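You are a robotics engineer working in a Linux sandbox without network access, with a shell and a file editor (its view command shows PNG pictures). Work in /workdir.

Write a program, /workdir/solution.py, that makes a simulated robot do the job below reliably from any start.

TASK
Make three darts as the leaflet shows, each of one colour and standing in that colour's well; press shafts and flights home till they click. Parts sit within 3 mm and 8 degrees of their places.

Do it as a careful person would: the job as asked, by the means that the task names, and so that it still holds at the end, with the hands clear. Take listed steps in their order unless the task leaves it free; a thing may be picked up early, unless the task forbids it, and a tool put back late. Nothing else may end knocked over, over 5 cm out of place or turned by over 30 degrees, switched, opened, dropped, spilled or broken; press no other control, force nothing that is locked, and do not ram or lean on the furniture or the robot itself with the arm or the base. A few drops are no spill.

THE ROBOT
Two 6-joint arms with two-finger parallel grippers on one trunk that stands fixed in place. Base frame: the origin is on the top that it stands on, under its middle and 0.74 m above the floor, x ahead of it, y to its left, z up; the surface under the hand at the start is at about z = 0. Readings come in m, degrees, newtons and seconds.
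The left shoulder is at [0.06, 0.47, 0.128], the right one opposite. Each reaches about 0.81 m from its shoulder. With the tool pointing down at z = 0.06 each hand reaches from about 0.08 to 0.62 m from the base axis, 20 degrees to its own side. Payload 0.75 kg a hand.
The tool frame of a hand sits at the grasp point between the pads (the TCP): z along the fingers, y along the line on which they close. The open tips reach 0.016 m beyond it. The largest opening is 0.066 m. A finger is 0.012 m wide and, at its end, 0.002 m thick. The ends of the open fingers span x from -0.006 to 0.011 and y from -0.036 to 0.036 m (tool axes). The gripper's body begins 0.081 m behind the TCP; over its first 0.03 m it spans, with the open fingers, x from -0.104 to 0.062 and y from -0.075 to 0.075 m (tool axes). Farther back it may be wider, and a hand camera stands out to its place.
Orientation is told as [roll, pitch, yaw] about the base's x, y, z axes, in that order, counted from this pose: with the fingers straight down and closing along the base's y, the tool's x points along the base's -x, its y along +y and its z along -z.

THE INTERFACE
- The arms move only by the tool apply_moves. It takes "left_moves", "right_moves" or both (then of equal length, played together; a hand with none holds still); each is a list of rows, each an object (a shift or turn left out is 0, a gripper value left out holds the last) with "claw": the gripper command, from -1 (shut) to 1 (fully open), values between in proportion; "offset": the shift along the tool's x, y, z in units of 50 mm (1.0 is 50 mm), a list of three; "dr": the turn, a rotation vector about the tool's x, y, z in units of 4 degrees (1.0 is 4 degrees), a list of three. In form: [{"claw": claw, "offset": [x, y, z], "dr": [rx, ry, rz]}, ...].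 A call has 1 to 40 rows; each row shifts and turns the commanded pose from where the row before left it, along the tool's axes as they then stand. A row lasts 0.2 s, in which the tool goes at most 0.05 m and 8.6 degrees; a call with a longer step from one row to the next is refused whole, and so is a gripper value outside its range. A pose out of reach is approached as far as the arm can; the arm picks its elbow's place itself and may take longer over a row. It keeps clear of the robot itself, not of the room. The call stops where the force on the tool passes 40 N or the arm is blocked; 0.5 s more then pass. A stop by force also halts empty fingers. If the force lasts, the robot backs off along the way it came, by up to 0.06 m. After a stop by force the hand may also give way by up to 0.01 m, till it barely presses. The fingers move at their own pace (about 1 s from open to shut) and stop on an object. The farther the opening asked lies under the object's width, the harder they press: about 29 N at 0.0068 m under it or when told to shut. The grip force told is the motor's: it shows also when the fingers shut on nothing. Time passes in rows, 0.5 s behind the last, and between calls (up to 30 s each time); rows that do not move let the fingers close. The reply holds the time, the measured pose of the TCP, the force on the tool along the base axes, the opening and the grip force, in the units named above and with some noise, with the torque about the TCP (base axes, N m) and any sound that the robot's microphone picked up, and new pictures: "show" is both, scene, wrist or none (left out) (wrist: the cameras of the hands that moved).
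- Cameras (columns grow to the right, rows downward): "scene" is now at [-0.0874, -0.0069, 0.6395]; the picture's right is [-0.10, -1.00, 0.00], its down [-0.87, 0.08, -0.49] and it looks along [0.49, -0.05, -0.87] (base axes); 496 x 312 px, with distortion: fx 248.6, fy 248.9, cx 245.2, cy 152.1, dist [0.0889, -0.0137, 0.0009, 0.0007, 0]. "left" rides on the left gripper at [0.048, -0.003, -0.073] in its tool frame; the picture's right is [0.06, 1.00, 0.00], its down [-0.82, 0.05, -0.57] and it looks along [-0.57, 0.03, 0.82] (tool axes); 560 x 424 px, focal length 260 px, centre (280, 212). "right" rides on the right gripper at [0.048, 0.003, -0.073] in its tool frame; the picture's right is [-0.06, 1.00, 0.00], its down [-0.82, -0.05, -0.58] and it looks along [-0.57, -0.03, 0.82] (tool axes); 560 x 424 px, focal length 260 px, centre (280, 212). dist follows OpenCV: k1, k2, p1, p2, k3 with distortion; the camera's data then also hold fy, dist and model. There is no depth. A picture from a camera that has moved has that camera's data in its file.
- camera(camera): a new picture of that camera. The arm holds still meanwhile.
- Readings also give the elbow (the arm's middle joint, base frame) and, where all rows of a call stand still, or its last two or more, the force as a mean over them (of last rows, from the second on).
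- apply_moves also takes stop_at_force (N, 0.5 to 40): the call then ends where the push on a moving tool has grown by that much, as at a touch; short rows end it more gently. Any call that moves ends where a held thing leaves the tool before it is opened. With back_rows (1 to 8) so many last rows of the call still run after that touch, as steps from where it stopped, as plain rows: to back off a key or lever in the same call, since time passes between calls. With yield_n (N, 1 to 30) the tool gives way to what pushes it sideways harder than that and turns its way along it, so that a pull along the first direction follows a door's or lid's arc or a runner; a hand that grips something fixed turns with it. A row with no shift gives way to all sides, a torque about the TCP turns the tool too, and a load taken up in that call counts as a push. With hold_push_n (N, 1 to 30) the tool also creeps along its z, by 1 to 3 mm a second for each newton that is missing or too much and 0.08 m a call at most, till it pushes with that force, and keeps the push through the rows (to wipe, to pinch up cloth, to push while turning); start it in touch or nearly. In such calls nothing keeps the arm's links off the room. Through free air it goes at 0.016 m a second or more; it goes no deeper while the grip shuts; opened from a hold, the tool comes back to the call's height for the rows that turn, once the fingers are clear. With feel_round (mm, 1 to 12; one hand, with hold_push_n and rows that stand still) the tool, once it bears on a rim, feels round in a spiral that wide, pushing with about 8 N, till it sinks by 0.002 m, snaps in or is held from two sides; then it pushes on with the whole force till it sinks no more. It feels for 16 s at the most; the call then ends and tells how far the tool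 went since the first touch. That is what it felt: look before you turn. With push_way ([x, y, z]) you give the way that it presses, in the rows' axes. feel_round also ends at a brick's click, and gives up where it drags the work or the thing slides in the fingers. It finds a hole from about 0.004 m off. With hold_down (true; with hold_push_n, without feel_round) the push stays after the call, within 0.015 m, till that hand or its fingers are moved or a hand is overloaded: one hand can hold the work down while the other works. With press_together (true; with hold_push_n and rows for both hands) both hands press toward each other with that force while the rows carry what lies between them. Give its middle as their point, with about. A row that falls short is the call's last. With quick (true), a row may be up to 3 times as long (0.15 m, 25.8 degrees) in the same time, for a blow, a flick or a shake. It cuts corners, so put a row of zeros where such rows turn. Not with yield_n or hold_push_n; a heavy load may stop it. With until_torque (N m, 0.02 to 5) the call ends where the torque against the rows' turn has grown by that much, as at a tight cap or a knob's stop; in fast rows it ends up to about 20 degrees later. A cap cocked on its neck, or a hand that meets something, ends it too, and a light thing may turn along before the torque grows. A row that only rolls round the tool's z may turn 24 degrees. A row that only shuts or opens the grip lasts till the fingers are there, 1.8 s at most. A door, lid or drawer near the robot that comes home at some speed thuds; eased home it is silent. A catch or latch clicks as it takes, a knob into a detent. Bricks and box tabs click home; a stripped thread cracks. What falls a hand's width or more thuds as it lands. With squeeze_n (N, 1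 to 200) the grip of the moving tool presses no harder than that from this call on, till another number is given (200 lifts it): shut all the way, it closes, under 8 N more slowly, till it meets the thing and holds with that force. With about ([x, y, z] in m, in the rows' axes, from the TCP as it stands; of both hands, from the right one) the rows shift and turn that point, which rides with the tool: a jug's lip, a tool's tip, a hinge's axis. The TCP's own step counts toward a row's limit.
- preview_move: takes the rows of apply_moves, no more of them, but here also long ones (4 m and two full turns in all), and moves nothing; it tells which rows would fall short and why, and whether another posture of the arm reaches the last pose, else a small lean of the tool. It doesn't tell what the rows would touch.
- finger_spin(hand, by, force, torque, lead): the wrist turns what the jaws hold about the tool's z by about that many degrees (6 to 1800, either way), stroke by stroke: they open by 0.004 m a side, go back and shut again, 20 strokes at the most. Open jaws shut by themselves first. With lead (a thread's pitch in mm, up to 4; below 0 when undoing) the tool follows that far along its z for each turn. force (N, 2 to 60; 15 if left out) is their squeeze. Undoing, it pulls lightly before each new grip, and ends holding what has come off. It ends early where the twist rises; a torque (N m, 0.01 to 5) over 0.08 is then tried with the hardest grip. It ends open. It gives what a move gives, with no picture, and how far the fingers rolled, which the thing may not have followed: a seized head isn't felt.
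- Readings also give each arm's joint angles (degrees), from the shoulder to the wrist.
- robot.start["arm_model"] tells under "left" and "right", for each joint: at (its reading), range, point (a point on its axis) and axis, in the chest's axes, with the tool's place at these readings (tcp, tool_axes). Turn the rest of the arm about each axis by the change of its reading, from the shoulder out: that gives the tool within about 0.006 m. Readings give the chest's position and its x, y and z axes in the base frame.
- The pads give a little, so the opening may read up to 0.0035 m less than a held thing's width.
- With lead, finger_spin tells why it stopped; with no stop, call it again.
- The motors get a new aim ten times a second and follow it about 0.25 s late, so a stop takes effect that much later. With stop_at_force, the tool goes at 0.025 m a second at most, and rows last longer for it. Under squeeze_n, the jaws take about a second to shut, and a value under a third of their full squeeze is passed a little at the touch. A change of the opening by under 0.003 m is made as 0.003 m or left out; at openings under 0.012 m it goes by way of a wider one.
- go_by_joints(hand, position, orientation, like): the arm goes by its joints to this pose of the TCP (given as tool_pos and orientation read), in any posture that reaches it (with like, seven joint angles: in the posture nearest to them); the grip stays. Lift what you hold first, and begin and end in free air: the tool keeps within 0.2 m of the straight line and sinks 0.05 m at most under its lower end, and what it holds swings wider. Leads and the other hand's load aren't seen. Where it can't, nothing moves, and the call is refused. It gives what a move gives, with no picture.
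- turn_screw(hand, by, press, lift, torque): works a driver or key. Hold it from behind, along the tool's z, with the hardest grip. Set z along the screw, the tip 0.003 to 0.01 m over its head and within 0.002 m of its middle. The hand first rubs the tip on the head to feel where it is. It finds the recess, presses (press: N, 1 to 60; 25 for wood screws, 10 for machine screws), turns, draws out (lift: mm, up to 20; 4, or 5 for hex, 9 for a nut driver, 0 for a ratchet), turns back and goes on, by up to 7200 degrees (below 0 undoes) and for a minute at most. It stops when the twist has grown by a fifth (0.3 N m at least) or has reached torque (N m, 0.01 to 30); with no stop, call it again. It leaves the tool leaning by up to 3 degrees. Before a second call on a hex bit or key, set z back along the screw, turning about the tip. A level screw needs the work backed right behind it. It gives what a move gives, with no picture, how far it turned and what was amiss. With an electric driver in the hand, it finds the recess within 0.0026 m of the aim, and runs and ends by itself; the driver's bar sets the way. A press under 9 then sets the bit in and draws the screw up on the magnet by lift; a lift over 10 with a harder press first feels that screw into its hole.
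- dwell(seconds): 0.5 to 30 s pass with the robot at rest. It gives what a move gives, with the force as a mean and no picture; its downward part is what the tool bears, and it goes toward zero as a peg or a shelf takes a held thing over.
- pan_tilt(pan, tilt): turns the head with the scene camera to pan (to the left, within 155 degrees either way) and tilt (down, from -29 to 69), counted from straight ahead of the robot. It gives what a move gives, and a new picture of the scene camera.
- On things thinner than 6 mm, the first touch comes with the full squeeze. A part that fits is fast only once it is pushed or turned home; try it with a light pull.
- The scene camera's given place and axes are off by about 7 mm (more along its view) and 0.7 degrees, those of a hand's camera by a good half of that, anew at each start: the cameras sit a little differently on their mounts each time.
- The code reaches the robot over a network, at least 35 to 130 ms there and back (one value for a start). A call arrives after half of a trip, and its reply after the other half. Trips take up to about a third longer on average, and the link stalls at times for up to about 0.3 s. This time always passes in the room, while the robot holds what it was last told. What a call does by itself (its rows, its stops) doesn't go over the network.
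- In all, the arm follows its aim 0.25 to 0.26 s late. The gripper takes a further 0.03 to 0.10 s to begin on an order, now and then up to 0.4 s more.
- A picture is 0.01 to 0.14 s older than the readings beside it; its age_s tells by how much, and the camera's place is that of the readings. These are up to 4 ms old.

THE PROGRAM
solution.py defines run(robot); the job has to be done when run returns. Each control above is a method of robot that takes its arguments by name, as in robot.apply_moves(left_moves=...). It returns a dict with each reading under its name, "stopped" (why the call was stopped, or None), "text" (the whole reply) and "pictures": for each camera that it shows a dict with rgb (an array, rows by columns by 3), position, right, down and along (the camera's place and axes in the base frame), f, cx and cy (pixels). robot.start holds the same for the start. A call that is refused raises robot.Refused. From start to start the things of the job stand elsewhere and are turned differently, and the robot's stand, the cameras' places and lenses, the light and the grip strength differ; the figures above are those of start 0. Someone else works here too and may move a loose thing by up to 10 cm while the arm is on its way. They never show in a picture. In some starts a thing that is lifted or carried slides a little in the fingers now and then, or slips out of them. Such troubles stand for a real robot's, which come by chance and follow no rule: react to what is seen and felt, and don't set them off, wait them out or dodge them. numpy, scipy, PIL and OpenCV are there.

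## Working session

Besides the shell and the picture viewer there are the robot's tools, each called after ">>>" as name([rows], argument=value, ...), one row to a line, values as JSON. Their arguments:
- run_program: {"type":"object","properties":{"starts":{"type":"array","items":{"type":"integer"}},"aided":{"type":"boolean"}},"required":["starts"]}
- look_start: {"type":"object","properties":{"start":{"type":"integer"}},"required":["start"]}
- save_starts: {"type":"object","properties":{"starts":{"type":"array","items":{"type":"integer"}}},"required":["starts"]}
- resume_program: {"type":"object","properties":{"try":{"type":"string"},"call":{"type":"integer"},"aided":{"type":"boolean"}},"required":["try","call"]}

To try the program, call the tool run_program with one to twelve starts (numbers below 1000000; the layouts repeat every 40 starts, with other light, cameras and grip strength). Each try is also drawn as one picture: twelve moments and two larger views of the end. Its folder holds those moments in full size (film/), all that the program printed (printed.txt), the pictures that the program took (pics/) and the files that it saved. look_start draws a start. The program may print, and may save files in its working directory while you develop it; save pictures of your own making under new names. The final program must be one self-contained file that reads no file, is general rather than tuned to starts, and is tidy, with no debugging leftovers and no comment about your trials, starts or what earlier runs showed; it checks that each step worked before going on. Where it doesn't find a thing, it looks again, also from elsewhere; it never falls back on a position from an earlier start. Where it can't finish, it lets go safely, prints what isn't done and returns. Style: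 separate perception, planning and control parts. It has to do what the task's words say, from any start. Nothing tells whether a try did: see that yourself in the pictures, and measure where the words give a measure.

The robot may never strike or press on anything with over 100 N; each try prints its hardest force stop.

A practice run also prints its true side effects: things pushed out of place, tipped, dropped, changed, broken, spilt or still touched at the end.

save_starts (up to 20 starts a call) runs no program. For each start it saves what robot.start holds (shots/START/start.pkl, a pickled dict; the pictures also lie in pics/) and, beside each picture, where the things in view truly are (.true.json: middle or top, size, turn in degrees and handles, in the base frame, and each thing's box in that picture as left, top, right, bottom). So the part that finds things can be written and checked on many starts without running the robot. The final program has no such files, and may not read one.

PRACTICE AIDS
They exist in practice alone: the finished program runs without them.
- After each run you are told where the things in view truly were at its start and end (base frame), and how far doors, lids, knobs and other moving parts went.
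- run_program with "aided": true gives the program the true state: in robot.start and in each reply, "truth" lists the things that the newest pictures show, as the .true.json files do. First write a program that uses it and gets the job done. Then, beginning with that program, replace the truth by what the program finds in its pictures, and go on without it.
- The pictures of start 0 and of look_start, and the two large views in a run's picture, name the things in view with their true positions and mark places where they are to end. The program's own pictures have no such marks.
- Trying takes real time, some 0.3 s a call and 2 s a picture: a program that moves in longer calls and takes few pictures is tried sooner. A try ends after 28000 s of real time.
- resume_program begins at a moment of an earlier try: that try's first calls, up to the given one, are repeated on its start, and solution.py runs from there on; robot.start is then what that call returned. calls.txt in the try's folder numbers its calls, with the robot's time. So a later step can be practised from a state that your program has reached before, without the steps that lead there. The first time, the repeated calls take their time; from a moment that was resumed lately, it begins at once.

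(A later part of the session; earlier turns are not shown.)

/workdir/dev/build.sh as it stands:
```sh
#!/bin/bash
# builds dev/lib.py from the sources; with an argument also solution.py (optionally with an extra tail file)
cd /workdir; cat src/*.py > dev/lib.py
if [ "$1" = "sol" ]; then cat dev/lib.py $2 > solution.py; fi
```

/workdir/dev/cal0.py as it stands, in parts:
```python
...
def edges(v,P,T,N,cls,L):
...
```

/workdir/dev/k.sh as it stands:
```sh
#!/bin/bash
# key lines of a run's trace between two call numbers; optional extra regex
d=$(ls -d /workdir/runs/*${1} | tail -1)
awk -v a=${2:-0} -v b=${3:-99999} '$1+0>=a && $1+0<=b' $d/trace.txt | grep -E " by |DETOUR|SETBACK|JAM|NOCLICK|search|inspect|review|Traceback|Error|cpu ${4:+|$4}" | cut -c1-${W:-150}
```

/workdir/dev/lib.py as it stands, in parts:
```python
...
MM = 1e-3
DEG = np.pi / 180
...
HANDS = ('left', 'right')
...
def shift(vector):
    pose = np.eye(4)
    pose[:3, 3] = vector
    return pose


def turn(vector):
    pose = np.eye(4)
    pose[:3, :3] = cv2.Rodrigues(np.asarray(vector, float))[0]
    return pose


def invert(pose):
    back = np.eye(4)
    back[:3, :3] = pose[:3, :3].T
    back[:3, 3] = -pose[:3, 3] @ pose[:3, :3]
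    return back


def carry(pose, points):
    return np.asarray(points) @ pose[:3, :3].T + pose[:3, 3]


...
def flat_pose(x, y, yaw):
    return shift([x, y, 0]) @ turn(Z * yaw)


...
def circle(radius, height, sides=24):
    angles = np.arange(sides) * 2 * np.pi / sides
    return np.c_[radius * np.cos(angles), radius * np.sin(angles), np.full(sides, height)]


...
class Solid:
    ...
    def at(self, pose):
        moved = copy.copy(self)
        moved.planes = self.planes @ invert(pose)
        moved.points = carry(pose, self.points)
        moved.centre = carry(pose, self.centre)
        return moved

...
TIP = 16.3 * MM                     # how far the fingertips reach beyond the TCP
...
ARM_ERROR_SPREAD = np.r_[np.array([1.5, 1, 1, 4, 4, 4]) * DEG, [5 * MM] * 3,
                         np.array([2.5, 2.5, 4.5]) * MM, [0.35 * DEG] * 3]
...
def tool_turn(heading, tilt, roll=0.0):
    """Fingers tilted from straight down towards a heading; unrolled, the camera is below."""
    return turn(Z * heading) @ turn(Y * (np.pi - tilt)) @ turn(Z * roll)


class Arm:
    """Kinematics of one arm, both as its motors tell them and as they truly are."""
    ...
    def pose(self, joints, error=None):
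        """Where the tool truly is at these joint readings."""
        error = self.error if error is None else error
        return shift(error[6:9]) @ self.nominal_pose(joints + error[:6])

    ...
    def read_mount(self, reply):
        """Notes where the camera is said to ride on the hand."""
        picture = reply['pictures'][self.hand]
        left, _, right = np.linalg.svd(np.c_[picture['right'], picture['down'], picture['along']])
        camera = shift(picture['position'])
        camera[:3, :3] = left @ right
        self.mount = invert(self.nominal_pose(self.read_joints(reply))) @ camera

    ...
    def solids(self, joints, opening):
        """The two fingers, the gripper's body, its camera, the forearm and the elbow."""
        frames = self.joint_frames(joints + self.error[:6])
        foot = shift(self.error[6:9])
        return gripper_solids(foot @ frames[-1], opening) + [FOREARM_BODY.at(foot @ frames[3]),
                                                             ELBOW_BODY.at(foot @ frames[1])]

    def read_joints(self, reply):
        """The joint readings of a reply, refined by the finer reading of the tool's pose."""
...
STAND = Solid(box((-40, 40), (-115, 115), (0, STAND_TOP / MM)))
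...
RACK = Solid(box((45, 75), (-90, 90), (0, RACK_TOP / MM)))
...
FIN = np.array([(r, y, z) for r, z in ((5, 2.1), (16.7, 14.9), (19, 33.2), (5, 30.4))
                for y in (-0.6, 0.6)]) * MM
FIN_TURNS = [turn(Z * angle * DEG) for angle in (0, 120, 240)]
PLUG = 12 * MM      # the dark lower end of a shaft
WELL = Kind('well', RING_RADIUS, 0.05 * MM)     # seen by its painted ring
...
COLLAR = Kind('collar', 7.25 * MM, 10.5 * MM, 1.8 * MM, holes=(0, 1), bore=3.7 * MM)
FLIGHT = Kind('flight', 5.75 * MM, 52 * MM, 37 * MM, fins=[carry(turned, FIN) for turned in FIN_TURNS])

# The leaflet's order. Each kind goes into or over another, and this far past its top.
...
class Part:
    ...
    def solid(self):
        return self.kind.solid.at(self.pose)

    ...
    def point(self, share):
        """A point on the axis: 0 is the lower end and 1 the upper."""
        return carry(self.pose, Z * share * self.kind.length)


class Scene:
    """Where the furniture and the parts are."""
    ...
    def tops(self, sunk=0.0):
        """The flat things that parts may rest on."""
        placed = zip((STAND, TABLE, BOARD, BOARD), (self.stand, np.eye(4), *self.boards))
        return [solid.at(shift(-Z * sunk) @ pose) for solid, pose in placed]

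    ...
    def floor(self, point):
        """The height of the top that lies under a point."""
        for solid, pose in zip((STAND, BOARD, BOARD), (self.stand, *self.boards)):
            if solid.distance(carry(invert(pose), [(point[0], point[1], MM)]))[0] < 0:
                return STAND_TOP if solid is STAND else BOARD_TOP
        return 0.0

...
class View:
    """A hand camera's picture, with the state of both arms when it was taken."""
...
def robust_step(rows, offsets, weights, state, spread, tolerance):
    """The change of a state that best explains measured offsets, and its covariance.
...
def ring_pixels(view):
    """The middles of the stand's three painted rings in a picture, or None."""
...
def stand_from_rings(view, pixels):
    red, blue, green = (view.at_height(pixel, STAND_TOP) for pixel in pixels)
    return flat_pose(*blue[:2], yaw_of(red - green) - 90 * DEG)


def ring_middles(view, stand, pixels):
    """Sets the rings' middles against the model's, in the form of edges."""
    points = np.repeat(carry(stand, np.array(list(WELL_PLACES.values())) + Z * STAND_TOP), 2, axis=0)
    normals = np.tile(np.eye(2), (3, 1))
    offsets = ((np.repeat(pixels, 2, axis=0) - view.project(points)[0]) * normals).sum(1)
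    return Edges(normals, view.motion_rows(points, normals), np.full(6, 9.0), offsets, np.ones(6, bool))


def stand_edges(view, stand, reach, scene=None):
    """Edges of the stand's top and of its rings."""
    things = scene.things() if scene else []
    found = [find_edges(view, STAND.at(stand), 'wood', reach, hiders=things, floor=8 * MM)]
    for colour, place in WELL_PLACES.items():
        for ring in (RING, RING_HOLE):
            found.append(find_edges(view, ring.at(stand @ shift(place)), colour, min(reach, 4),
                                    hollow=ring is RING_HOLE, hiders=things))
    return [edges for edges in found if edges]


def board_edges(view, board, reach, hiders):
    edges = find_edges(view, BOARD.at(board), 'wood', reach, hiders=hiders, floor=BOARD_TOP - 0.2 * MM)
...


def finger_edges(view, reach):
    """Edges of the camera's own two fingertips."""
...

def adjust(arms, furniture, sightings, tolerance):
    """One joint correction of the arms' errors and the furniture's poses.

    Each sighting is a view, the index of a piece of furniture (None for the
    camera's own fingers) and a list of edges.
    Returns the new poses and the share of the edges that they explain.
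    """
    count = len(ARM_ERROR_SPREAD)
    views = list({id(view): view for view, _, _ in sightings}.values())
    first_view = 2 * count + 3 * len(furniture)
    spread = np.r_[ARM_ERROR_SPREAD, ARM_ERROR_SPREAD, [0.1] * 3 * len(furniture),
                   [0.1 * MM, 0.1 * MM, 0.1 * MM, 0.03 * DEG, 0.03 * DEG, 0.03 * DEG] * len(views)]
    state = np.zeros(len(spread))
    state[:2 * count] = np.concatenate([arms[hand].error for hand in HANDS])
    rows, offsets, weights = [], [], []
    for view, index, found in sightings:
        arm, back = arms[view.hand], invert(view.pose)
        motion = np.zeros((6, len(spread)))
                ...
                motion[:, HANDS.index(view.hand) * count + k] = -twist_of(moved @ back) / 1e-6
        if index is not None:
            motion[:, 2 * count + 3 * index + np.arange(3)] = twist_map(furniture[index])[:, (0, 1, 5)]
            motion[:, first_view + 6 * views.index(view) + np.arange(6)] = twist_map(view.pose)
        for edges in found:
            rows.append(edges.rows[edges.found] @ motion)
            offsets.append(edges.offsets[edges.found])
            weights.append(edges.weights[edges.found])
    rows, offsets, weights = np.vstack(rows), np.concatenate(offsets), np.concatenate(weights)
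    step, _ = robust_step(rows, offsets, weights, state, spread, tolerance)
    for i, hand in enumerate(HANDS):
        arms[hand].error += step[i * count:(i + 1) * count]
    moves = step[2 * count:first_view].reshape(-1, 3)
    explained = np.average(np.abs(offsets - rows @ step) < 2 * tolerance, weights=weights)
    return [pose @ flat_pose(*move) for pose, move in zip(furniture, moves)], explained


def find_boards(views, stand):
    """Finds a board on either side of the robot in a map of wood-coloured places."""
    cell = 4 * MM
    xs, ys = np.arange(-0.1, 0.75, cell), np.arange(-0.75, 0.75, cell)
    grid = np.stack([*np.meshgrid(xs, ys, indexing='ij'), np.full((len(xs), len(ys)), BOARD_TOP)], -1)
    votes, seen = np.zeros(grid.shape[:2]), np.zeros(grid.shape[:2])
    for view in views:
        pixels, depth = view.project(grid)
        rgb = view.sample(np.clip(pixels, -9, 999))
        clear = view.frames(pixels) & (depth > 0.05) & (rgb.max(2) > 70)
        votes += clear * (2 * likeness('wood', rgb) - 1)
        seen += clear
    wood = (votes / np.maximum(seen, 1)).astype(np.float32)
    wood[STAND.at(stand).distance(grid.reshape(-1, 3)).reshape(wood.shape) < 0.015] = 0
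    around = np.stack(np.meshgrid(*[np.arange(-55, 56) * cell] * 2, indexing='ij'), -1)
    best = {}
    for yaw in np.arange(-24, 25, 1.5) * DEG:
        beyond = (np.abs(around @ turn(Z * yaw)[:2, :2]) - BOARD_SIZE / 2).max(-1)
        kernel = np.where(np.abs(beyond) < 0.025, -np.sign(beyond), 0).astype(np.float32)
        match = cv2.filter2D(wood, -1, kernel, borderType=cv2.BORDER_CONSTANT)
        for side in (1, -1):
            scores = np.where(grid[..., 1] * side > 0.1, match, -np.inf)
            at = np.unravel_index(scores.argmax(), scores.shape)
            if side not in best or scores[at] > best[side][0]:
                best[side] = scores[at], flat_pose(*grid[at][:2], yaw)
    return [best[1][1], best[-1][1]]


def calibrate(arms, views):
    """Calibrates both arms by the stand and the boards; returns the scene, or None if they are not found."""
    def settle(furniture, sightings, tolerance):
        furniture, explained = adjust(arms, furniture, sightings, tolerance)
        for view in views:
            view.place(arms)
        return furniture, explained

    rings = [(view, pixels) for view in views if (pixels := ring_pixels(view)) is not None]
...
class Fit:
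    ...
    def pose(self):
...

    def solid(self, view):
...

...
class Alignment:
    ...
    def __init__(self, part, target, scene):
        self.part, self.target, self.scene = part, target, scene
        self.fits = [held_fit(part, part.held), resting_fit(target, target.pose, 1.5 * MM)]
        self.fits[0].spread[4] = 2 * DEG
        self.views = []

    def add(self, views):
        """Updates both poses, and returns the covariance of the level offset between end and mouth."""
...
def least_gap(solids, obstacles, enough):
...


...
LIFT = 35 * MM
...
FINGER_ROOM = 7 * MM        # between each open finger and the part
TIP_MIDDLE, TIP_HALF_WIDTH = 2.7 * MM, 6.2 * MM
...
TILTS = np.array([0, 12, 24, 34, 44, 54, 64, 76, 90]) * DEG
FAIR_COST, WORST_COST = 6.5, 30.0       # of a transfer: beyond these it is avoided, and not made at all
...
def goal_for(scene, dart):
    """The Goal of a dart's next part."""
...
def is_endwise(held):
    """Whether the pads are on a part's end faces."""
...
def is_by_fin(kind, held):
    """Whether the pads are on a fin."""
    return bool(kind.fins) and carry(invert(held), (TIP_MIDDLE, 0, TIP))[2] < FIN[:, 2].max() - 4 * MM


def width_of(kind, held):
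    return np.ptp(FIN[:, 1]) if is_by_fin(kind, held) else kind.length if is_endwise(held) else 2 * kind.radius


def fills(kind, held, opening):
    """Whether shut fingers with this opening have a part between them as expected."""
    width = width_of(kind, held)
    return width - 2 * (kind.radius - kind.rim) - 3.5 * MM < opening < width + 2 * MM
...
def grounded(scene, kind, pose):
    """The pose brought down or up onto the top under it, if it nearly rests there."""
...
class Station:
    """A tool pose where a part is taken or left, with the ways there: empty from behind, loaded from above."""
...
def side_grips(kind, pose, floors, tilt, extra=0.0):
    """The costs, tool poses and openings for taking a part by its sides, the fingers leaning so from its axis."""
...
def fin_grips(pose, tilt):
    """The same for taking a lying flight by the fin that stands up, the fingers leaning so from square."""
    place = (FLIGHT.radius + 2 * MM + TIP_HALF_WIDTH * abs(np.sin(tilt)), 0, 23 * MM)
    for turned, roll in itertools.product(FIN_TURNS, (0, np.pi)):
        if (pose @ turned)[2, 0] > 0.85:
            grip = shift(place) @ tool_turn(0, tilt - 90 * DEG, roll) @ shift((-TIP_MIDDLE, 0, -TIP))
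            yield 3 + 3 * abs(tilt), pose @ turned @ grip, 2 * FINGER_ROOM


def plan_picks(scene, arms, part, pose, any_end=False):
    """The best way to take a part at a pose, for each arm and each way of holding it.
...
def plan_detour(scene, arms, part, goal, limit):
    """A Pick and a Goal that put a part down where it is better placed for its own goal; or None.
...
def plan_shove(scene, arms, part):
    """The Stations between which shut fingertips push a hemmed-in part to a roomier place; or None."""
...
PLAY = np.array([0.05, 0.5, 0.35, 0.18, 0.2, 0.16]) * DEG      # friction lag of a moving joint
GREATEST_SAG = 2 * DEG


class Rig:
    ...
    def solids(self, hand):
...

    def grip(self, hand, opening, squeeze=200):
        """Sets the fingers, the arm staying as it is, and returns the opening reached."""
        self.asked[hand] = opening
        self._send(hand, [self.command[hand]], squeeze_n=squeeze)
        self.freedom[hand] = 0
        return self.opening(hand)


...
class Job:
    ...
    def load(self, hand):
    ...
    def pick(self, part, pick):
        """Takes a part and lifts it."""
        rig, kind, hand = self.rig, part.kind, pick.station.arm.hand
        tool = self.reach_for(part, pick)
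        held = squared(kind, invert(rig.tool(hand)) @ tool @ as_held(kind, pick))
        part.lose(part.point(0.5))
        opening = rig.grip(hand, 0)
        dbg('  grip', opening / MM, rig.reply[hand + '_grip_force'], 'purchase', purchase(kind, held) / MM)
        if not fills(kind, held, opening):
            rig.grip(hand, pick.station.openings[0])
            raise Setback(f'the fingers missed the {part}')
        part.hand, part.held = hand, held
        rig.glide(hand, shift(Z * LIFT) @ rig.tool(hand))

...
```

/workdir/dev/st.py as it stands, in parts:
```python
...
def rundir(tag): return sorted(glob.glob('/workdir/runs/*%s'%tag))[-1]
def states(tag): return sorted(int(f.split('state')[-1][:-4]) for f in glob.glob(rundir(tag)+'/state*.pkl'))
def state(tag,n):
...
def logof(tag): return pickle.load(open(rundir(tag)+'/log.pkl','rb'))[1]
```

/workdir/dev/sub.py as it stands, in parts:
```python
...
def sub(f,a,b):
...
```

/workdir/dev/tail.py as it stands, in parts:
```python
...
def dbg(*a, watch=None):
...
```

View /workdir/runs/039_start133/film.png

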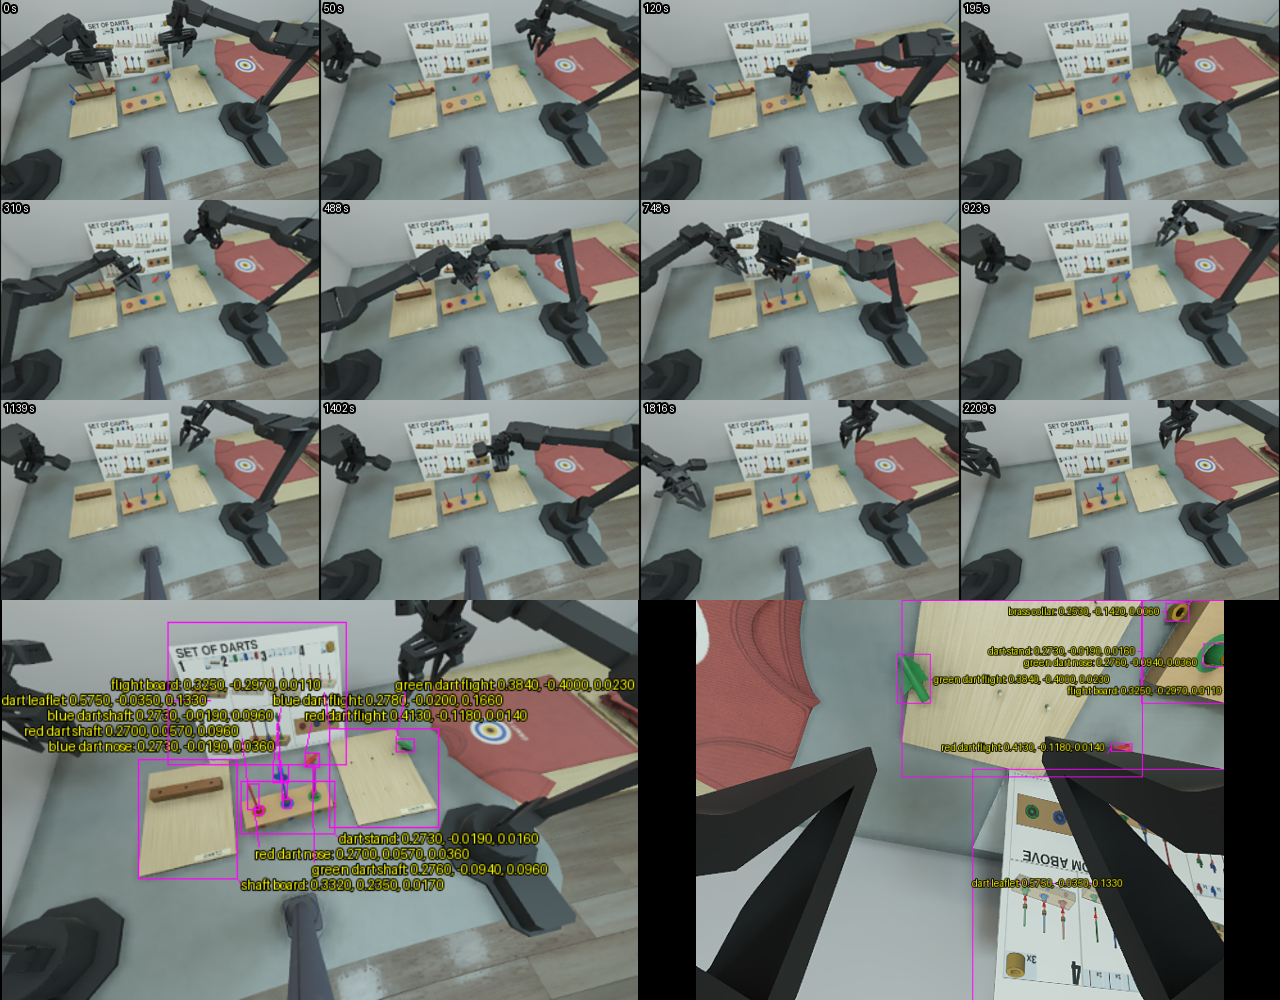

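```bash
cd /workdir; grep -E "INJECT|SETBACK|FREE|DETOUR|review|JAM|NOCLICK| by " runs/039_start134/trace.txt | cut -c1-130 | head -24; grep -n "NOCLICK" runs/039_start134/trace.txt | head -2 | cut -c1-20
```

```text
  56  63.8 green nose by left cost 0.0 tilt 24.00
  86 120.2 blue nose by left cost 2.2 tilt 24.00
 126 181.8 red nose by left cost 0.0 tilt 12.00
 161 228.4 green shaft by left cost 0.9 tilt 24.00
 174 254.9 INJECT green shaft [274.8 -51.4 216. ] None
 174 254.9 SETBACK green shaft injected slip 
 182 267.6 green shaft DETOUR inf 2.16 False
 211 309.7 green shaft by left cost 7.8 tilt 90.00
 220 325.6 SETBACK green shaft the green shaft is not where it was 
 287 412.6 green shaft DETOUR 8.55 0.86 False
 310 454.6 green shaft by left cost 6.1 tilt 64.00
 363 528.4   placed green shaft green 2 [8.7 8.5] NOCLICK | err [-6.   1.5  2.4] t180 | err [-6.   1.5  2.4] t0 REL [-0.   0.1 -0.
 363 528.4 blue shaft by left cost 0.5 tilt 12.00
 378 550.4 INJECT blue shaft [343.4 226.4 253.6] thud
 378 550.4 SETBACK blue shaft injected slip 
 386 558.6 blue shaft DETOUR inf 2.03 False
 408 597.6 blue shaft by left cost 6.3 tilt 64.00
 430 636.8 SETBACK blue shaft the blue nose is not seen where it should be 
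 506 736.3 blue shaft FREE by 
 521 758.4 blue shaft DETOUR inf 2.23 False
 543 793.2 blue shaft by left cost 7.7 tilt 76.00
 583 858.9 red shaft by left cost 0.3 tilt 0.00
 616 914.3 brass collar by right cost 1.4 tilt 44.00
 651 971.5 brass collar by right cost 2.2 tilt 12.00
298: 363 528.4   pla
1538:1857 2667.8   p
```

```bash
cd /workdir; W=210 dev/k.sh 039_start134 174 330 "reach|survey|held best|grip"; cat dev/ov.py | head -30
```

```text
 174 254.9 SETBACK green shaft injected slip 
 179 261.2   search green shaft [266.2 -50.7  57. ] 1 [ 394.1 -123.9    3. ] None
 182 267.6   inspect green shaft (array([-0.,  1., -0.]), 0.0) | err [-4.5 -9.9 -0. ] t90
 182 267.6 green shaft DETOUR inf 2.16 False
 186 272.0   reach True moved 0.6 turned 0.3 [ 1.9  1.9 43.6]
 192 281.3   reach True moved 0.5 turned 0.1 [ 0.1 -0.7  0.4] | err [ -4.6 -10.8   0.3] t90
 193 282.5   grip 4.70 31.60 purchase 12.88
 208 302.9   search green shaft [172.7  -4.5  25. ] 1 [199.2  61.7   3. ] None
 211 309.7   inspect green shaft (array([0.4, 0.9, 0. ]), 0.0) | err [-3.   6.5  0.1] t90
 211 309.7 green shaft by left cost 7.8 tilt 90.00
 217 321.8   reach True moved 2.9 turned 0.1 [ 3.2 -3.3 43. ]
 220 325.6   reach False moved 0.0 turned 0.0 [ 0.1 -0.1  0.2] | err [54.5  3.9  0.1] t90
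 220 325.6 SETBACK green shaft the green shaft is not where it was 
 226 331.5   search green shaft [200.5  65.9  25. ] 1 [140.9  64.2   2.9] None
 284 396.7   survey [290.  -26.8   0. ] []
 287 412.6   inspect green shaft (array([ 0.4,  0.9, -0. ]), 0.0) | err [-5.4  1.   0.6] t90
 287 412.6 green shaft DETOUR 8.55 0.86 False
 291 422.4   reach True moved 0.4 turned 0.2 [ 2.2 -0.4 43.4]
 295 428.1   reach True moved 0.4 turned 0.1 [-0.1  0.3 -0.2] | err [-6.   0.9  1.4] t90
 296 429.3   grip 4.70 32.00 purchase 12.88
 307 447.5   search green shaft [354.3 191.7  33.5] 1 [293.9 201.6  11.5] None
 310 454.6   inspect green shaft (array([-1. ,  0.2,  0. ]), 0.0) | err [-13.1   2.   -0.3] t90
 310 454.6 green shaft by left cost 6.1 tilt 64.00
 314 462.0   reach True moved 1.6 turned 1.6 [ 4.2  0.8 49. ]
 317 466.1   reach True moved 1.3 turned 0.6 [ 0.2 -0.5 -0.1] | err [-10.6   1.9  -0.3] t90
 318 467.3   grip 4.70 31.90 purchase 7.75
 324 479.2     held best 0.77 0.44 10
# usage: ov.py run R S cols call:hand ...  crops centred on the carrying hand's fingertips (carrier = h2 or own)
import sys,pickle,glob,cv2,numpy as np
sys.path.insert(0,'/workdir/dev')
from lib import *
d=sorted(glob.glob('/workdir/runs/*%s'%sys.argv[1]))[-1]; R=int(sys.argv[2]); S=int(sys.argv[3]); cols=int(sys.argv[4])
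start,log=pickle.load(open(d+'/log.pkl','rb')); T=[]
import types
class U(pickle.Unpickler):
    def persistent_load(s,n): return None if n=='robot' else globals()[n]
job=U(open(sorted(glob.glob(d+'/state*.pkl'))[0],'rb')).load()[0]
H={'l':'left','r':'right'}
for a in sys.argv[5:]:
    n,h,c=a.split(':'); v=View(log[int(n)-1][2],H[h],job.arms,job.rig.gains[H[h]]); im=log[int(n)-1][2]['pictures'][H[h]]['rgb'][...,::-1]
    p=carry(v.tools[H[c]],Z*TIP) if c in H else np.array(c.split(','),float)*MM
    c=v.project(p)[0]
    M=np.array([[S,0,(R-c[0])*S],[0,S,(R-c[1])*S]],float); t=cv2.warpAffine(np.ascontiguousarray(im),M,(2*R*S,2*R*S),flags=cv2.INTER_CUBIC)
    cv2.putText(t,'%s %s'%(n,h),(2,14),0,0.5,(0,255,255),1); T.append(t)
T+=[T[0]*0]*(-len(T)%cols); cv2.imwrite('/workdir/tmp/a.png',np.vstack([np.hstack(T[i:i+cols]) for i in range(0,len(T),cols)]))
```

```bash
cd /workdir/dev; ./py ov.py 039_start134 130 2 3 179:l:394,-118,3 182:l:394,-118,3 182:r:394,-118,3 310:l:294,201,11 314:l:294,201,11 307:l:294,201,11 2>&1 | tail -2; ./py - <<'E' 2>&1 | tail
E
cat > t1.py <<'E'
from st import *
log=logof('039_start134')
for n in (179,182,186,307,310,314): print(n,list(log[n-1][2].get('pictures',{})),[ (np.array(t['centre'])/MM,t['yaw'],t['tilt']) for t in log[n-1][2]['truth'] if t['name']=='green dart shaft'])
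E
./py t1.py
```

```text
              ~~~~~~~~~~~~~~~~~^^^^^^
KeyError: 'left'
179 ['right'] [(array([ 399., -114.,    3.]), 1.0, 90)]
182 ['right'] [(array([ 399., -114.,    3.]), 1.0, 90)]
186 ['right'] [(array([ 399., -114.,    3.]), 1.0, 90)]
307 ['left'] [(array([299., 200.,  12.]), -99.0, 90)]
310 ['left'] [(array([299., 200.,  12.]), -99.0, 90)]
314 ['left'] [(array([299., 200.,  12.]), -99.0, 90)]
```

```bash
cd /workdir/dev; ./py ov.py 039_start134 100 2 3 179:r:394,-118,3 182:r:394,-118,3 186:r:394,-118,3 307:l:294,201,11 310:l:294,201,11 314:l:294,201,11 2>&1 | tail -2
```

```text
(no output)
```

View /workdir/tmp/a.png

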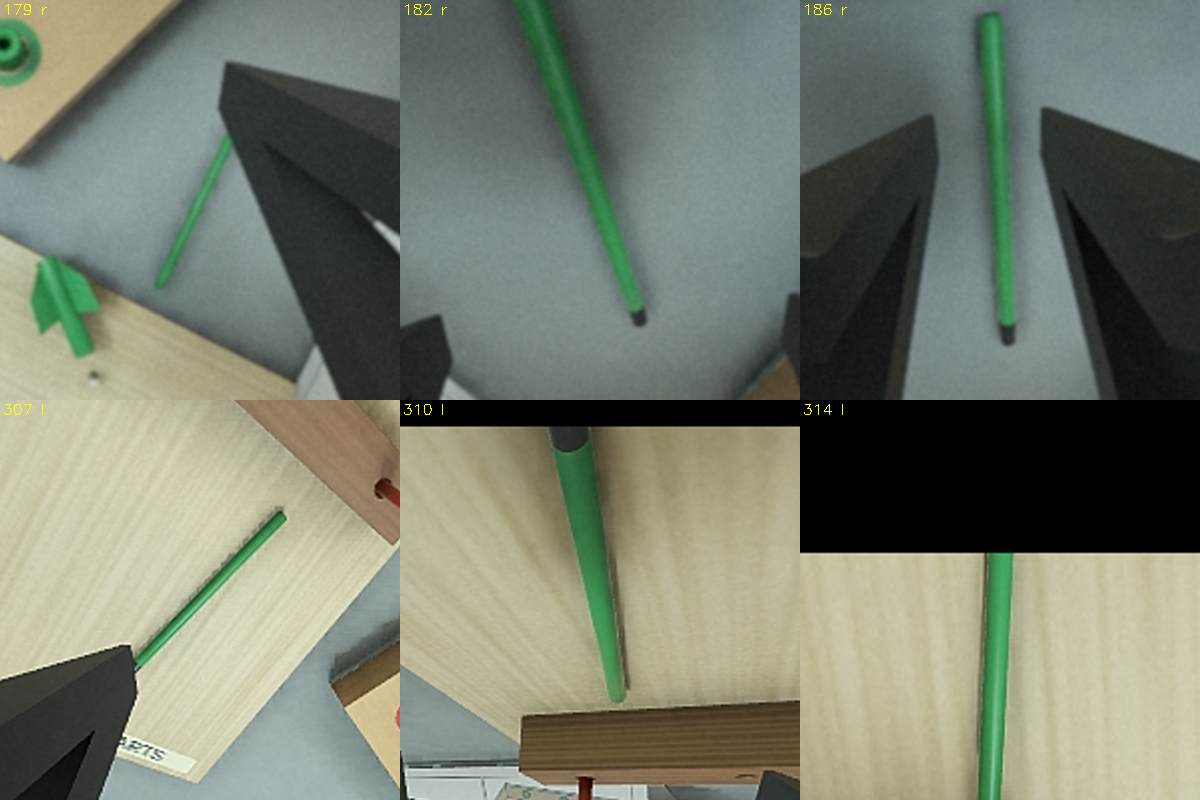

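```bash
cd /workdir/dev; cat > t1.py <<'E'
from st import *
import glob
for d in sorted(glob.glob('/workdir/runs/03[478]_*')):
    tag=d.split('/')[-1]; log=logof(tag); job=state(tag,states(tag)[0])[0]; out=[]; prev={}
    for i,(n,k,r) in enumerate(log):
        if 'left_tool_pos' not in r: continue
        for h in HANDS:
            held=r[h+'_grip_force']>10 and r[h+'_opening']<0.02
            tool=job.arms[h].pose(job.arms[h].read_joints(r)); tip=carry(tool,Z*TIP)
            if not k.get('show') and h in prev and not held and prev[h][3]: prev.pop(h)
            if not k.get('show') or h not in r.get('pictures',{}): continue
            T=[t for t in r['truth'] if any(w in t['name'] for w in ('nose','collar','dart flight','dart shaft'))]
            if not T: continue
            if held and h in prev:
                T=[t for t in T if t['name']==prev[h][0]]
                if not T: continue
                loc=min((carry(invert(tool),t['centre']) for t in T),key=lambda p:np.linalg.norm(p-prev[h][1])); dd=np.linalg.norm(loc-prev[h][1])
                if dd>(0.008 if 'shaft' in prev[h][0] else 0.004): out.append('%s@%d:%.0f'%(prev[h][0].split()[-1],i+1,dd/MM))
                prev[h]=(prev[h][0],loc,i,True)
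            elif not held and r[h+'_opening']<0.04:
                t=min(T,key=lambda t:np.linalg.norm(t['centre']-tip)-0.045*('shaft' in t['name'])); prev[h]=(t['name'],carry(invert(tool),t['centre']),i,False)
    print(tag[-7:],*out,end=' | ')
E
./py t1.py
```

```text
start21 nose@70:4 collar@353:5 flight@429:6 flight@489:7 | start22 nose@72:5 shaft@135:189 shaft@140:25 collar@265:5 collar@301:5 flight@402:8 flight@454:6 | start23 nose@95:17 nose@132:18 nose@161:15 shaft@193:11 shaft@240:12 shaft@277:11 collar@312:4 collar@347:15 collar@404:8 flight@457:12 flight@496:6 flight@565:17 | start24 nose@70:9 nose@98:15 nose@128:21 shaft@192:12 shaft@227:9 collar@298:13 flight@366:5 flight@395:10 flight@430:10 | start25 nose@70:9 nose@100:7 nose@130:4 collar@286:4 collar@324:11 collar@362:7 flight@398:11 flight@459:12 flight@553:11 | start26 shaft@156:10 shaft@236:10 collar@350:7 flight@387:8 flight@474:7 | start27 nose@72:9 nose@112:9 shaft@171:9 shaft@223:9 shaft@260:10 collar@330:8 flight@423:11 flight@463:9 flight@520:12 | start28 nose@70:6 nose@99:5 nose@128:4 collar@258:5 collar@290:4 | start29 collar@280:5 collar@354:5 flight@463:5 | start30 collar@306:5 flight@377:5 flight@446:7 flight@508:5 | start31 nose@70:5 shaft@168:8 collar@272:5 collar@308:6 collar@343:5 flight@412:7 flight@457:7 | start32 | start33 nose@108:8 nose@165:12 shaft@227:13 shaft@263:9 collar@325:9 collar@357:6 flight@409:9 flight@498:10 | start34 shaft@70:384 shaft@74:36 collar@344:4 flight@474:5 flight@526:4 | start35 nose@71:8 nose@97:10 nose@155:11 collar@290:6 collar@365:13 flight@413:15 flight@462:15 flight@518:13 | start36 nose@70:12 nose@98:9 shaft@159:8 shaft@233:9 collar@299:6 collar@337:8 flight@367:7 flight@398:7 flight@428:9 | start37 collar@300:5 flight@399:5 flight@453:5 | start38 shaft@162:9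 shaft@223:13 collar@288:5 collar@295:8 collar@333:10 flight@362:11 flight@461:14 | start39 nose@70:5 nose@101:7 | start44 nose@99:5 nose@128:7 collar@263:4 flight@388:5 flight@440:6 flight@491:4 | start46 nose@139:6 nose@179:10 collar@462:7 flight@504:5 | start68 nose@73:5 nose@127:5 collar@276:4 collar@346:5 flight@395:6 | tart121 nose@70:5 nose@142:8 collar@318:8 flight@386:6 flight@427:9 flight@471:8 | tart122 nose@73:9 nose@130:9 shaft@197:9 collar@289:12 collar@326:10 collar@359:9 flight@396:11 flight@435:11 flight@510:10 | tart123 nose@135:4 | tart124 nose@99:7 shaft@177:8 collar@287:4 flight@421:5 flight@528:4 flight@567:5 | tart125 collar@310:4 | tart126 nose@134:5 collar@400:5 flight@467:5 flight@535:7 flight@595:5 | tart127 | tart128 nose@74:6 flight@477:5 | tart129 nose@107:4 collar@330:6 flight@398:4 | tart130 nose@71:4 flight@442:5 flight@495:6 | 
```

```bash
cd /workdir; cat dev/sub.py 2>/dev/null || find . -name sub.py | head -2; cat > tmp/e.py <<'E'
from sub import *
sub('65_grips', '''    """Whether the pads are on a fin."""''', '''    """Whether the pads are on a fin, or on the edges of two."""''')
sub('65_grips', '''def width_of(kind, held):
    return np.ptp(FIN[:, 1]) if is_by_fin(kind, held) else kind.length if is_endwise(held) else 2 * kind.radius
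''', '''def width_of(kind, held):
    if not is_by_fin(kind, held):
        return kind.length if is_endwise(held) else 2 * kind.radius
    x, y, z = np.vstack([carry(held, fin.points) for fin in kind.fins]).T
    between = y[(z < TIP) & (np.abs(x - TIP_MIDDLE) < TIP_HALF_WIDTH)]
    return np.ptp(between) if len(between) else 0.0
''')
sub('65_grips', '''    """The same for taking a lying flight by the fin that stands up, the fingers leaning so from square."""
    place = (FLIGHT.radius + 2 * MM + TIP_HALF_WIDTH * abs(np.sin(tilt)), 0, 23 * MM)
    for turned, roll in itertools.product(FIN_TURNS, (0, np.pi)):
        if (pose @ turned)[2, 0] > 0.85:
            grip = shift(place) @ tool_turn(0, tilt - 90 * DEG, roll) @ shift((-TIP_MIDDLE, 0, -TIP))
            yield 3 + 3 * abs(tilt), pose @ turned @ grip, 2 * FINGER_ROOM
''', '''    """The same for taking a lying flight by the one or two fins that stand up, the fingers leaning so from square."""
    for sixth, roll, share in itertools.product(range(6), (0, np.pi), (1, 0.6)):
        turned = pose @ turn(Z * sixth * 60 * DEG)
        if turned[2, 0] > 0.85:
            height = (0 if sixth % 2 else FLIGHT.radius) + 2 * MM + TIP_HALF_WIDTH * abs(np.sin(tilt))
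            tool = (turned @ shift((height, 0, 23 * MM)) @ tool_turn(0, tilt - 90 * DEG, roll)
                    @ shift((-TIP_MIDDLE, 0, -TIP)))
            yield (3 + 3 * abs(tilt) + 3 * (1 - share), tool,
                   width_of(FLIGHT, invert(tool) @ pose) + 2 * share * FINGER_ROOM)
''')
sub('30_things', '''FIN_TURNS = [turn(Z * angle * DEG) for angle in (0, 120, 240)]
''', '')
sub('30_things', '''fins=[carry(turned, FIN) for turned in FIN_TURNS])''', '''
              fins=[carry(turn(Z * angle * DEG), FIN) for angle in (0, 120, 240)])''')
sub('30_things', "37 * MM, \n", "37 * MM,\n")
sub('80_job', "opening = rig.grip(hand, 0)\n", "opening = rig.grip(hand, 0, FIN_SQUEEZE if is_by_fin(kind, held) else FULL_SQUEEZE)\n")
sub('70_rig', "squeeze=200)", "squeeze=FULL_SQUEEZE)")
sub('70_rig', "GREATEST_SAG = 2 * DEG\n", "GREATEST_SAG = 2 * DEG\nFULL_SQUEEZE, FIN_SQUEEZE = 200, 8      # newtons\n")
E
dev/py tmp/e.py; dev/build.sh; cat > dev/t1.py <<'E'
from st import *
job=state('039_start132',515)[0]; sc=job.scene
p=[p for p in sc.parts if p.kind is FLIGHT and p.colour=='green'][0]
for k in plan_picks(sc,job.arms,p,p.pose,any_end=True): print(k.cost,k.station.arm.hand,k.station.tool[:3,2],np.array(k.station.openings)/MM,job.arms['right'].pose(k.station.postures[0])[:3,3]/MM)
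t=time.time(); d=plan_detour(sc,job.arms,p,goal_for(sc,'green'),WORST_COST); print(d and (d[0].cost,d[1].poses[0][:3,3]/MM),time.time()-t)
E
cd dev; ./py t1.py
```

```text
def _p(f): return '/workdir/'+f if '/' in f else '/workdir/src/%s.py'%f
def sub(f,a,b):
    f=_p(f); s=open(f).read(); assert s.count(a)==1,(f,a,s.count(a)); open(f,'w').write(s.replace(a,b))
def between(f,a,b,new):
    f=_p(f); s=open(f).read(); i=s.index(a); j=s.index(b,i) if b else len(s); open(f,'w').write(s[:i]+new+s[j:])
3.6450222562208863 right [-0.3  0.  -1. ] [46.1 46.1 46.1 32.1] [ 204.6 -435.    34.5]
4.256637061435917 right [-0.5  0.1 -0.9] [46.1 46.1 46.1 32.1] [ 207.6 -435.4   33.9]
(np.float64(3.6450222562208863), array([ 313.7, -198.8,   24.8])) 1.0794456005096436
```

```bash
cd /workdir; cat > tmp/e.py <<'E'
from sub import *
sub('45_calibration', '''def stand_edges(view, stand, reach, scene=None):
    """Edges of the stand's top and of its rings."""
    things = scene.things() if scene else []
''', '''def stand_edges(view, stand, reach, things=()):
    """Edges of the stand's top and of its rings, where these things do not hide them."""
''')
sub('45_calibration', '''    """One joint correction of the arms' errors and the furniture's poses.

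    Each sighting is a view, the index of a piece of furniture (None for the
    camera's own fingers) and a list of edges.
    Returns the new poses and the share of the edges that they explain.
    """
    count = len(ARM_ERROR_SPREAD)
    views = list({id(view): view for view, _, _ in sightings}.values())
''', '''    """One joint correction of the arms' errors and the furniture's poses; returns the new poses.

    Each sighting is a view, the index of a piece of furniture (None for the
    camera's own fingers) and a list of edges.
    """
    count = len(ARM_ERROR_SPREAD)
''')
sub('45_calibration', "def adjust(arms, furniture, sightings, tolerance):", "def adjust(arms, views, furniture, sightings, tolerance):")
sub('45_calibration', '''    rows, offsets, weights = np.vstack(rows), np.concatenate(offsets), np.concatenate(weights)
    step, _ = robust_step(rows, offsets, weights, state, spread, tolerance)
''', '''    if not rows:
        return furniture
    step, _ = robust_step(np.vstack(rows), np.concatenate(offsets), np.concatenate(weights), state, spread, tolerance)
''')
sub('45_calibration', '''    moves = step[2 * count:first_view].reshape(-1, 3)
    explained = np.average(np.abs(offsets - rows @ step) < 2 * tolerance, weights=weights)
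    return [pose @ flat_pose(*move) for pose, move in zip(furniture, moves)], explained
''', '''    for view in views:
        view.place(arms)
    return [pose @ flat_pose(*move) for pose, move in zip(furniture, step[2 * count:first_view].reshape(-1, 3))]
''')
between('45_calibration', 'def calibrate(arms, views):', None, '''def find_furniture(arms, views):
    """Rough poses of the stand and the two boards, or None. The arms are roughly calibrated on the way."""
    rings = [(view, pixels) for view in views if (pixels := ring_pixels(view)) is not None]
    if {view.hand for view, _ in rings} != set(HANDS):
        return None
    guesses = [stand_from_rings(view, pixels) for view, pixels in rings]
    stand = min(guesses, key=lambda a: sum(np.linalg.norm(a - b) for b in guesses))
    rings = [ring for ring, guess in zip(rings, guesses) if np.linalg.norm((guess - stand)[:, 3]) < 0.16]
    for tolerance in (20, 6, 2):
        sightings = [(view, 0, [ring_middles(view, stand, pixels)]) for view, pixels in rings]
        stand, = adjust(arms, views, [stand], sightings, tolerance)
    for reach in (10, 5, 3):
        sightings = [(view, 0, stand_edges(view, stand, reach)) for view, _ in rings]
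        stand, = adjust(arms, views, [stand], sightings, reach / 5)
    return [stand] + find_boards(views, stand)


def borne_out(sightings, index):
    """The share of a piece of furniture's outline that the pictures show where it should be."""
    found = [edges for _, i, some in sightings if i == index for edges in some]
    return (sum(edges.weights @ (edges.found & (np.abs(edges.offsets) < 1.2)) for edges in found)
            / (sum(edges.weights.sum() for edges in found) + 10))


def calibrate(arms, views, earlier=None):
    """Calibrates both arms by the stand and the boards; returns the scene, or None if they are not found.

    They are looked for where an earlier scene has them, or else anywhere.
    """
    for view in views:
        view.place(arms)
    furniture = [earlier.stand, *earlier.boards] if earlier else find_furniture(arms, views)
    if furniture is None:
        return None
    things = earlier.things() if earlier else []
    for reach in (14, 8, 4, 3, 2):
        hiders = [STAND.at(furniture[0]), RACK.at(furniture[1])]
        sightings = [(view, 0, stand_edges(view, furniture[0], reach, things)) for view in views]
        sightings += [(view, i, board_edges(view, furniture[i], reach, hiders)) for view in views for i in (1, 2)]
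        sightings += [(view, None, finger_edges(view, reach)) for view in views]
        furniture = adjust(arms, views, furniture, sightings, reach / 5)
    dbg('  borne out', [round(borne_out(sightings, i), 2) for i in range(3)])
    return Scene(furniture[0], furniture[1:]) if min(borne_out(sightings, i) for i in range(3)) > 0.0 else None


''')
sub('80_job', '''        views = []
        for aside in (0, 6 * DEG, -6 * DEG):
''', '''        views = []
        for aside, earlier in ((0, self.scene), (6 * DEG, None), (-6 * DEG, self.scene)):
''')
sub('80_job', "calibrate(arms, views):", "calibrate(arms, views, earlier):")
E
dev/py tmp/e.py; dev/build.sh; cat > dev/tsurv.py <<'E'
# tsurv.py tags : redo the first survey of runs
from st import *
for tag in sys.argv[1:]:
    start,log=pickle.load(open(rundir(tag)+'/log.pkl','rb')); n=states(tag)[0]; job=state(tag,n)[0]
    arms={h:Arm(h) for h in HANDS}
    for a in arms.values(): a.read_mount(start)
    views=[View(r,h,arms,job.rig.gains[h]) for _,k,r in log[:n] if k.get('show') for h in r['pictures']]
    out=[]; lib.dbg=lambda *a,**k: out.append(a[1])
    sc=calibrate(arms,views)
    print(tag[-3:],np.array(out[-1])*100,'%.1f'%(np.linalg.norm((sc.stand-job.scene.stand)[:3,3])/MM),end=' | ',flush=True)
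E
cd dev; ./py tsurv.py $(cd ../runs; ls -d 03[4789]_*)
```

```text
t21 [67. 94. 90.] 0.0 | t22 [65. 92. 93.] 0.0 | t23 [70. 97. 93.] 0.0 | t24 [68. 94. 95.] 0.0 | t25 [69. 96. 95.] 0.0 | t26 [67. 91. 96.] 0.0 | t27 [68. 95. 94.] 0.0 | t28 [63. 96. 94.] 0.0 | t29 [70. 93. 92.] 0.0 | t30 [69. 96. 94.] 0.0 | t31 [66. 94. 93.] 0.0 | t32 [69. 96. 96.] 0.0 | t33 [67. 96. 95.] 0.0 | t34 [70. 96. 95.] 0.0 | t35 [66. 95. 89.] 0.0 | t36 [71. 93. 90.] 0.0 | t37 [72. 92. 92.] 0.0 | t38 [61. 94. 92.] 0.0 | t39 [70. 93. 92.] 0.0 | t44 [70. 96. 95.] 0.0 | t46 [70. 97. 93.] 0.0 | t68 [65. 95. 95.] 0.0 | 121 [67. 96. 85.] 0.0 | 122 [72. 96. 91.] 0.0 | 123 [67. 95. 95.] 0.0 | 124 [69. 96. 96.] 0.0 | 125 [69. 96. 93.] 0.0 | 126 [69. 96. 93.] 0.0 | 127 [65. 94. 94.] 0.0 | 128 [72. 94. 91.] 0.0 | 129 [74. 96. 95.] 0.0 | 130 [64. 91. 89.] 0.0 | 131 [70. 95. 87.] 0.0 | 132 [67. 95. 94.] 0.0 | 133 [68. 94. 91.] 0.0 | 134 [66. 94. 91.] 0.0 | 135 [65. 92. 97.] 0.0 | 136 [70. 94. 96.] 0.0 | 
```

```bash
cd /workdir; sed -i 's/for i in range(3)) > 0.0 else None/for i in range(3)) > 0.4 else None/' src/45_calibration.py; dev/build.sh; cat > dev/t1.py <<'E'
from st import *
import copy
for tag,a,b in (('039_start133',493,553),('039_start133',669,730),('039_start133',845,1021),('039_start132',517,577),('039_start132',829,887),('039_start134',226,284)):
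    job=state(tag,a)[0]; log=logof(tag)
    views=[View(r,h,job.arms,job.rig.gains[h]) for _,k,r in log[a:b] if k.get('show') for h in r['pictures']]
    for earlier in (job.scene,None):
        out=[None]; lib.dbg=lambda *a,**k: out.append(np.array(a[1])*100)
        arms=copy.deepcopy(job.arms); sc=calibrate(arms,views,earlier)
        print(tag,a,len(views),out[-1],sc and (sc.stand-job.scene.stand)[:3,3]/MM, np.abs([(arms[h].error-job.arms[h].error)[:6]/DEG for h in HANDS]).max().round(2))
E
cd dev; ./py t1.py
```

```text
039_start133 493 18 [71. 97. 90.] [-0.2  0.2  0. ] 0.07
039_start133 493 18 None None 0.0
039_start133 669 18 [71. 97. 90.] [-0.1  0.4  0. ] 0.07
039_start133 669 18 None None 0.0
039_start133 845 54 [71. 98. 91.] [-0.   0.1  0. ] 0.06
039_start133 845 54 None None 0.0
039_start132 517 18 [72. 95. 94.] [ 0.3 -0.3  0. ] 0.15
039_start132 517 18 [59. 95. 93.] [ 0.3 -0.2  0. ] 0.14
039_start132 829 18 [74. 97. 95.] [-0.3  0.3  0. ] 0.12
039_start132 829 18 [60. 97. 94.] [-0.3  0.4  0. ] 0.13
039_start134 226 18 [71. 97. 91.] [-0.3 -0.3  0. ] 0.13
039_start134 226 18 [61. 97. 91.] [-0.3 -0.3  0. ] 0.13
```

```bash
cd /workdir; grep -m2 "no hand can get at the brass" runs/039_start134/trace.txt | cut -c1-30; grep -m1 "no hand can get at the blue" runs/039_start133/trace.txt | cut -c1-30; cat > dev/why.py <<'E'
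# why.py tag call kind colour : which grips nearly work
from st import *
job=state(sys.argv[1],int(sys.argv[2]))[0]; sc=job.scene; kind=getattr(lib,sys.argv[3].upper())
p=[p for p in sc.parts if p.kind is kind and not p.dart and p.colour==sys.argv[4]][0]
print('at',p.point(.5)/MM,'axis',p.pose[:3,2],'stand frame',carry(invert(sc.stand),p.point(.5))/MM,'gap',least_gap([p.solid()],sc.tops()[:1],.2)/MM,least_gap([p.solid()],sc.things(p),.2)/MM)
t=time.time(); print('picks',[(round(k.cost,1),k.station.arm.hand) for k in plan_picks(sc,job.arms,p,p.pose,any_end=True)],'%.1fs'%(time.time()-t))
t=time.time(); sh=plan_shove(sc,job.arms,p); print('shove',sh and (sh[0].arm.hand,(sh[1].tool-sh[0].tool)[:3,3]/MM,sh[0].tool[:3,2]),'%.1fs'%(time.time()-t))
if len(sys.argv)>5:
  pose=grounded(sc,kind,p.pose); things,tops=sc.things(p),sc.tops()
  floors = {sc.floor(carry(pose, Z * 0.75 * kind.length) + aside) for aside in circle(18 * MM, 0, 12)}
  def show(name,grips):
    best=[]; n=0
    for (cost,tool,op),arm in itertools.product(list(grips),job.arms.values()):
        n+=1; st=Station(arm,tool,LIFT,width_of(kind,invert(tool)@pose),op)
        if st.strain<np.inf:
            so=[arm.solids(j,o) for j,o in zip(st.postures,st.openings)]
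            best.append(tuple(round(float(x)/MM,1) for x in (min(least_gap(s[:2],tops,.02) for s in so),min(least_gap(s[:2],things,.02) for s in so),min(least_gap(s[2:],things+tops,.05) for s in so)-.004)))
    print(name,n,len(best),sorted(best,key=lambda b:-min(b))[:2])
  for tilt in np.r_[TILTS[:7],-TILTS[1:7]]: show('side %.0f'%(tilt/DEG),side_grips(kind,pose,floors,tilt))
E
cd dev; ./py why.py 039_start133 490 collar brass v;  ./py why.py 039_start133 105 nose blue
```

```text
 749 1125.0 SETBACK red collar
 812 1212.1 SETBACK red collar
 105 144.1 SETBACK blue nose n
at [ 247.4 -142.9    5.2] axis [-0. -0.  1.] stand frame [ -24.5 -122.2    5.2] gap -0.018670399278941652 37.70574667671429
picks [] 0.9s
shove None 2.5s
side 0 96 44 [(-1.8, 18.0, 2.0), (-3.9, 10.9, 11.0)]
side 12 96 44 [(-6.6, 16.9, -10.0), (-6.8, 16.9, -10.0)]
side 24 96 54 [(-6.5, 20.0, 1.6), (-7.3, 20.0, 1.6)]
side 34 96 36 [(-2.3, 20.0, 1.0), (-2.5, 20.0, 1.0)]
side 44 96 36 [(-1.6, 20.0, 2.0), (-1.8, 20.0, 2.0)]
side 54 96 26 [(-0.8, 15.1, -4.1), (-1.0, 15.0, -4.1)]
side 64 96 20 [(-2.9, 6.6, -6.8), (-2.1, 6.7, -6.8)]
side -12 96 46 [(-1.7, 20.0, 2.0), (-2.8, 19.4, 13.5)]
side -24 96 48 [(-1.6, 20.0, 15.2), (-3.0, 20.0, 15.2)]
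side -34 96 38 [(-0.4, 20.0, 2.3), (-1.7, 20.0, 0.9)]
side -44 96 40 [(-8.7, 20.0, -8.7), (-4.7, 15.6, -8.7)]
side -54 96 24 [(-10.2, 8.7, -11.3), (-7.8, 11.9, -11.3)]
side -64 96 20 [(-5.4, 8.6, -11.3), (-5.4, 11.9, -11.3)]
at [252.8 108.    8.5] axis [-0.9 -0.3  0. ] stand frame [ -8.8 127.9   8.5] gap 0.49516770915154773 100.14926158180847
picks [] 1.2s
shove None 0.1s
```

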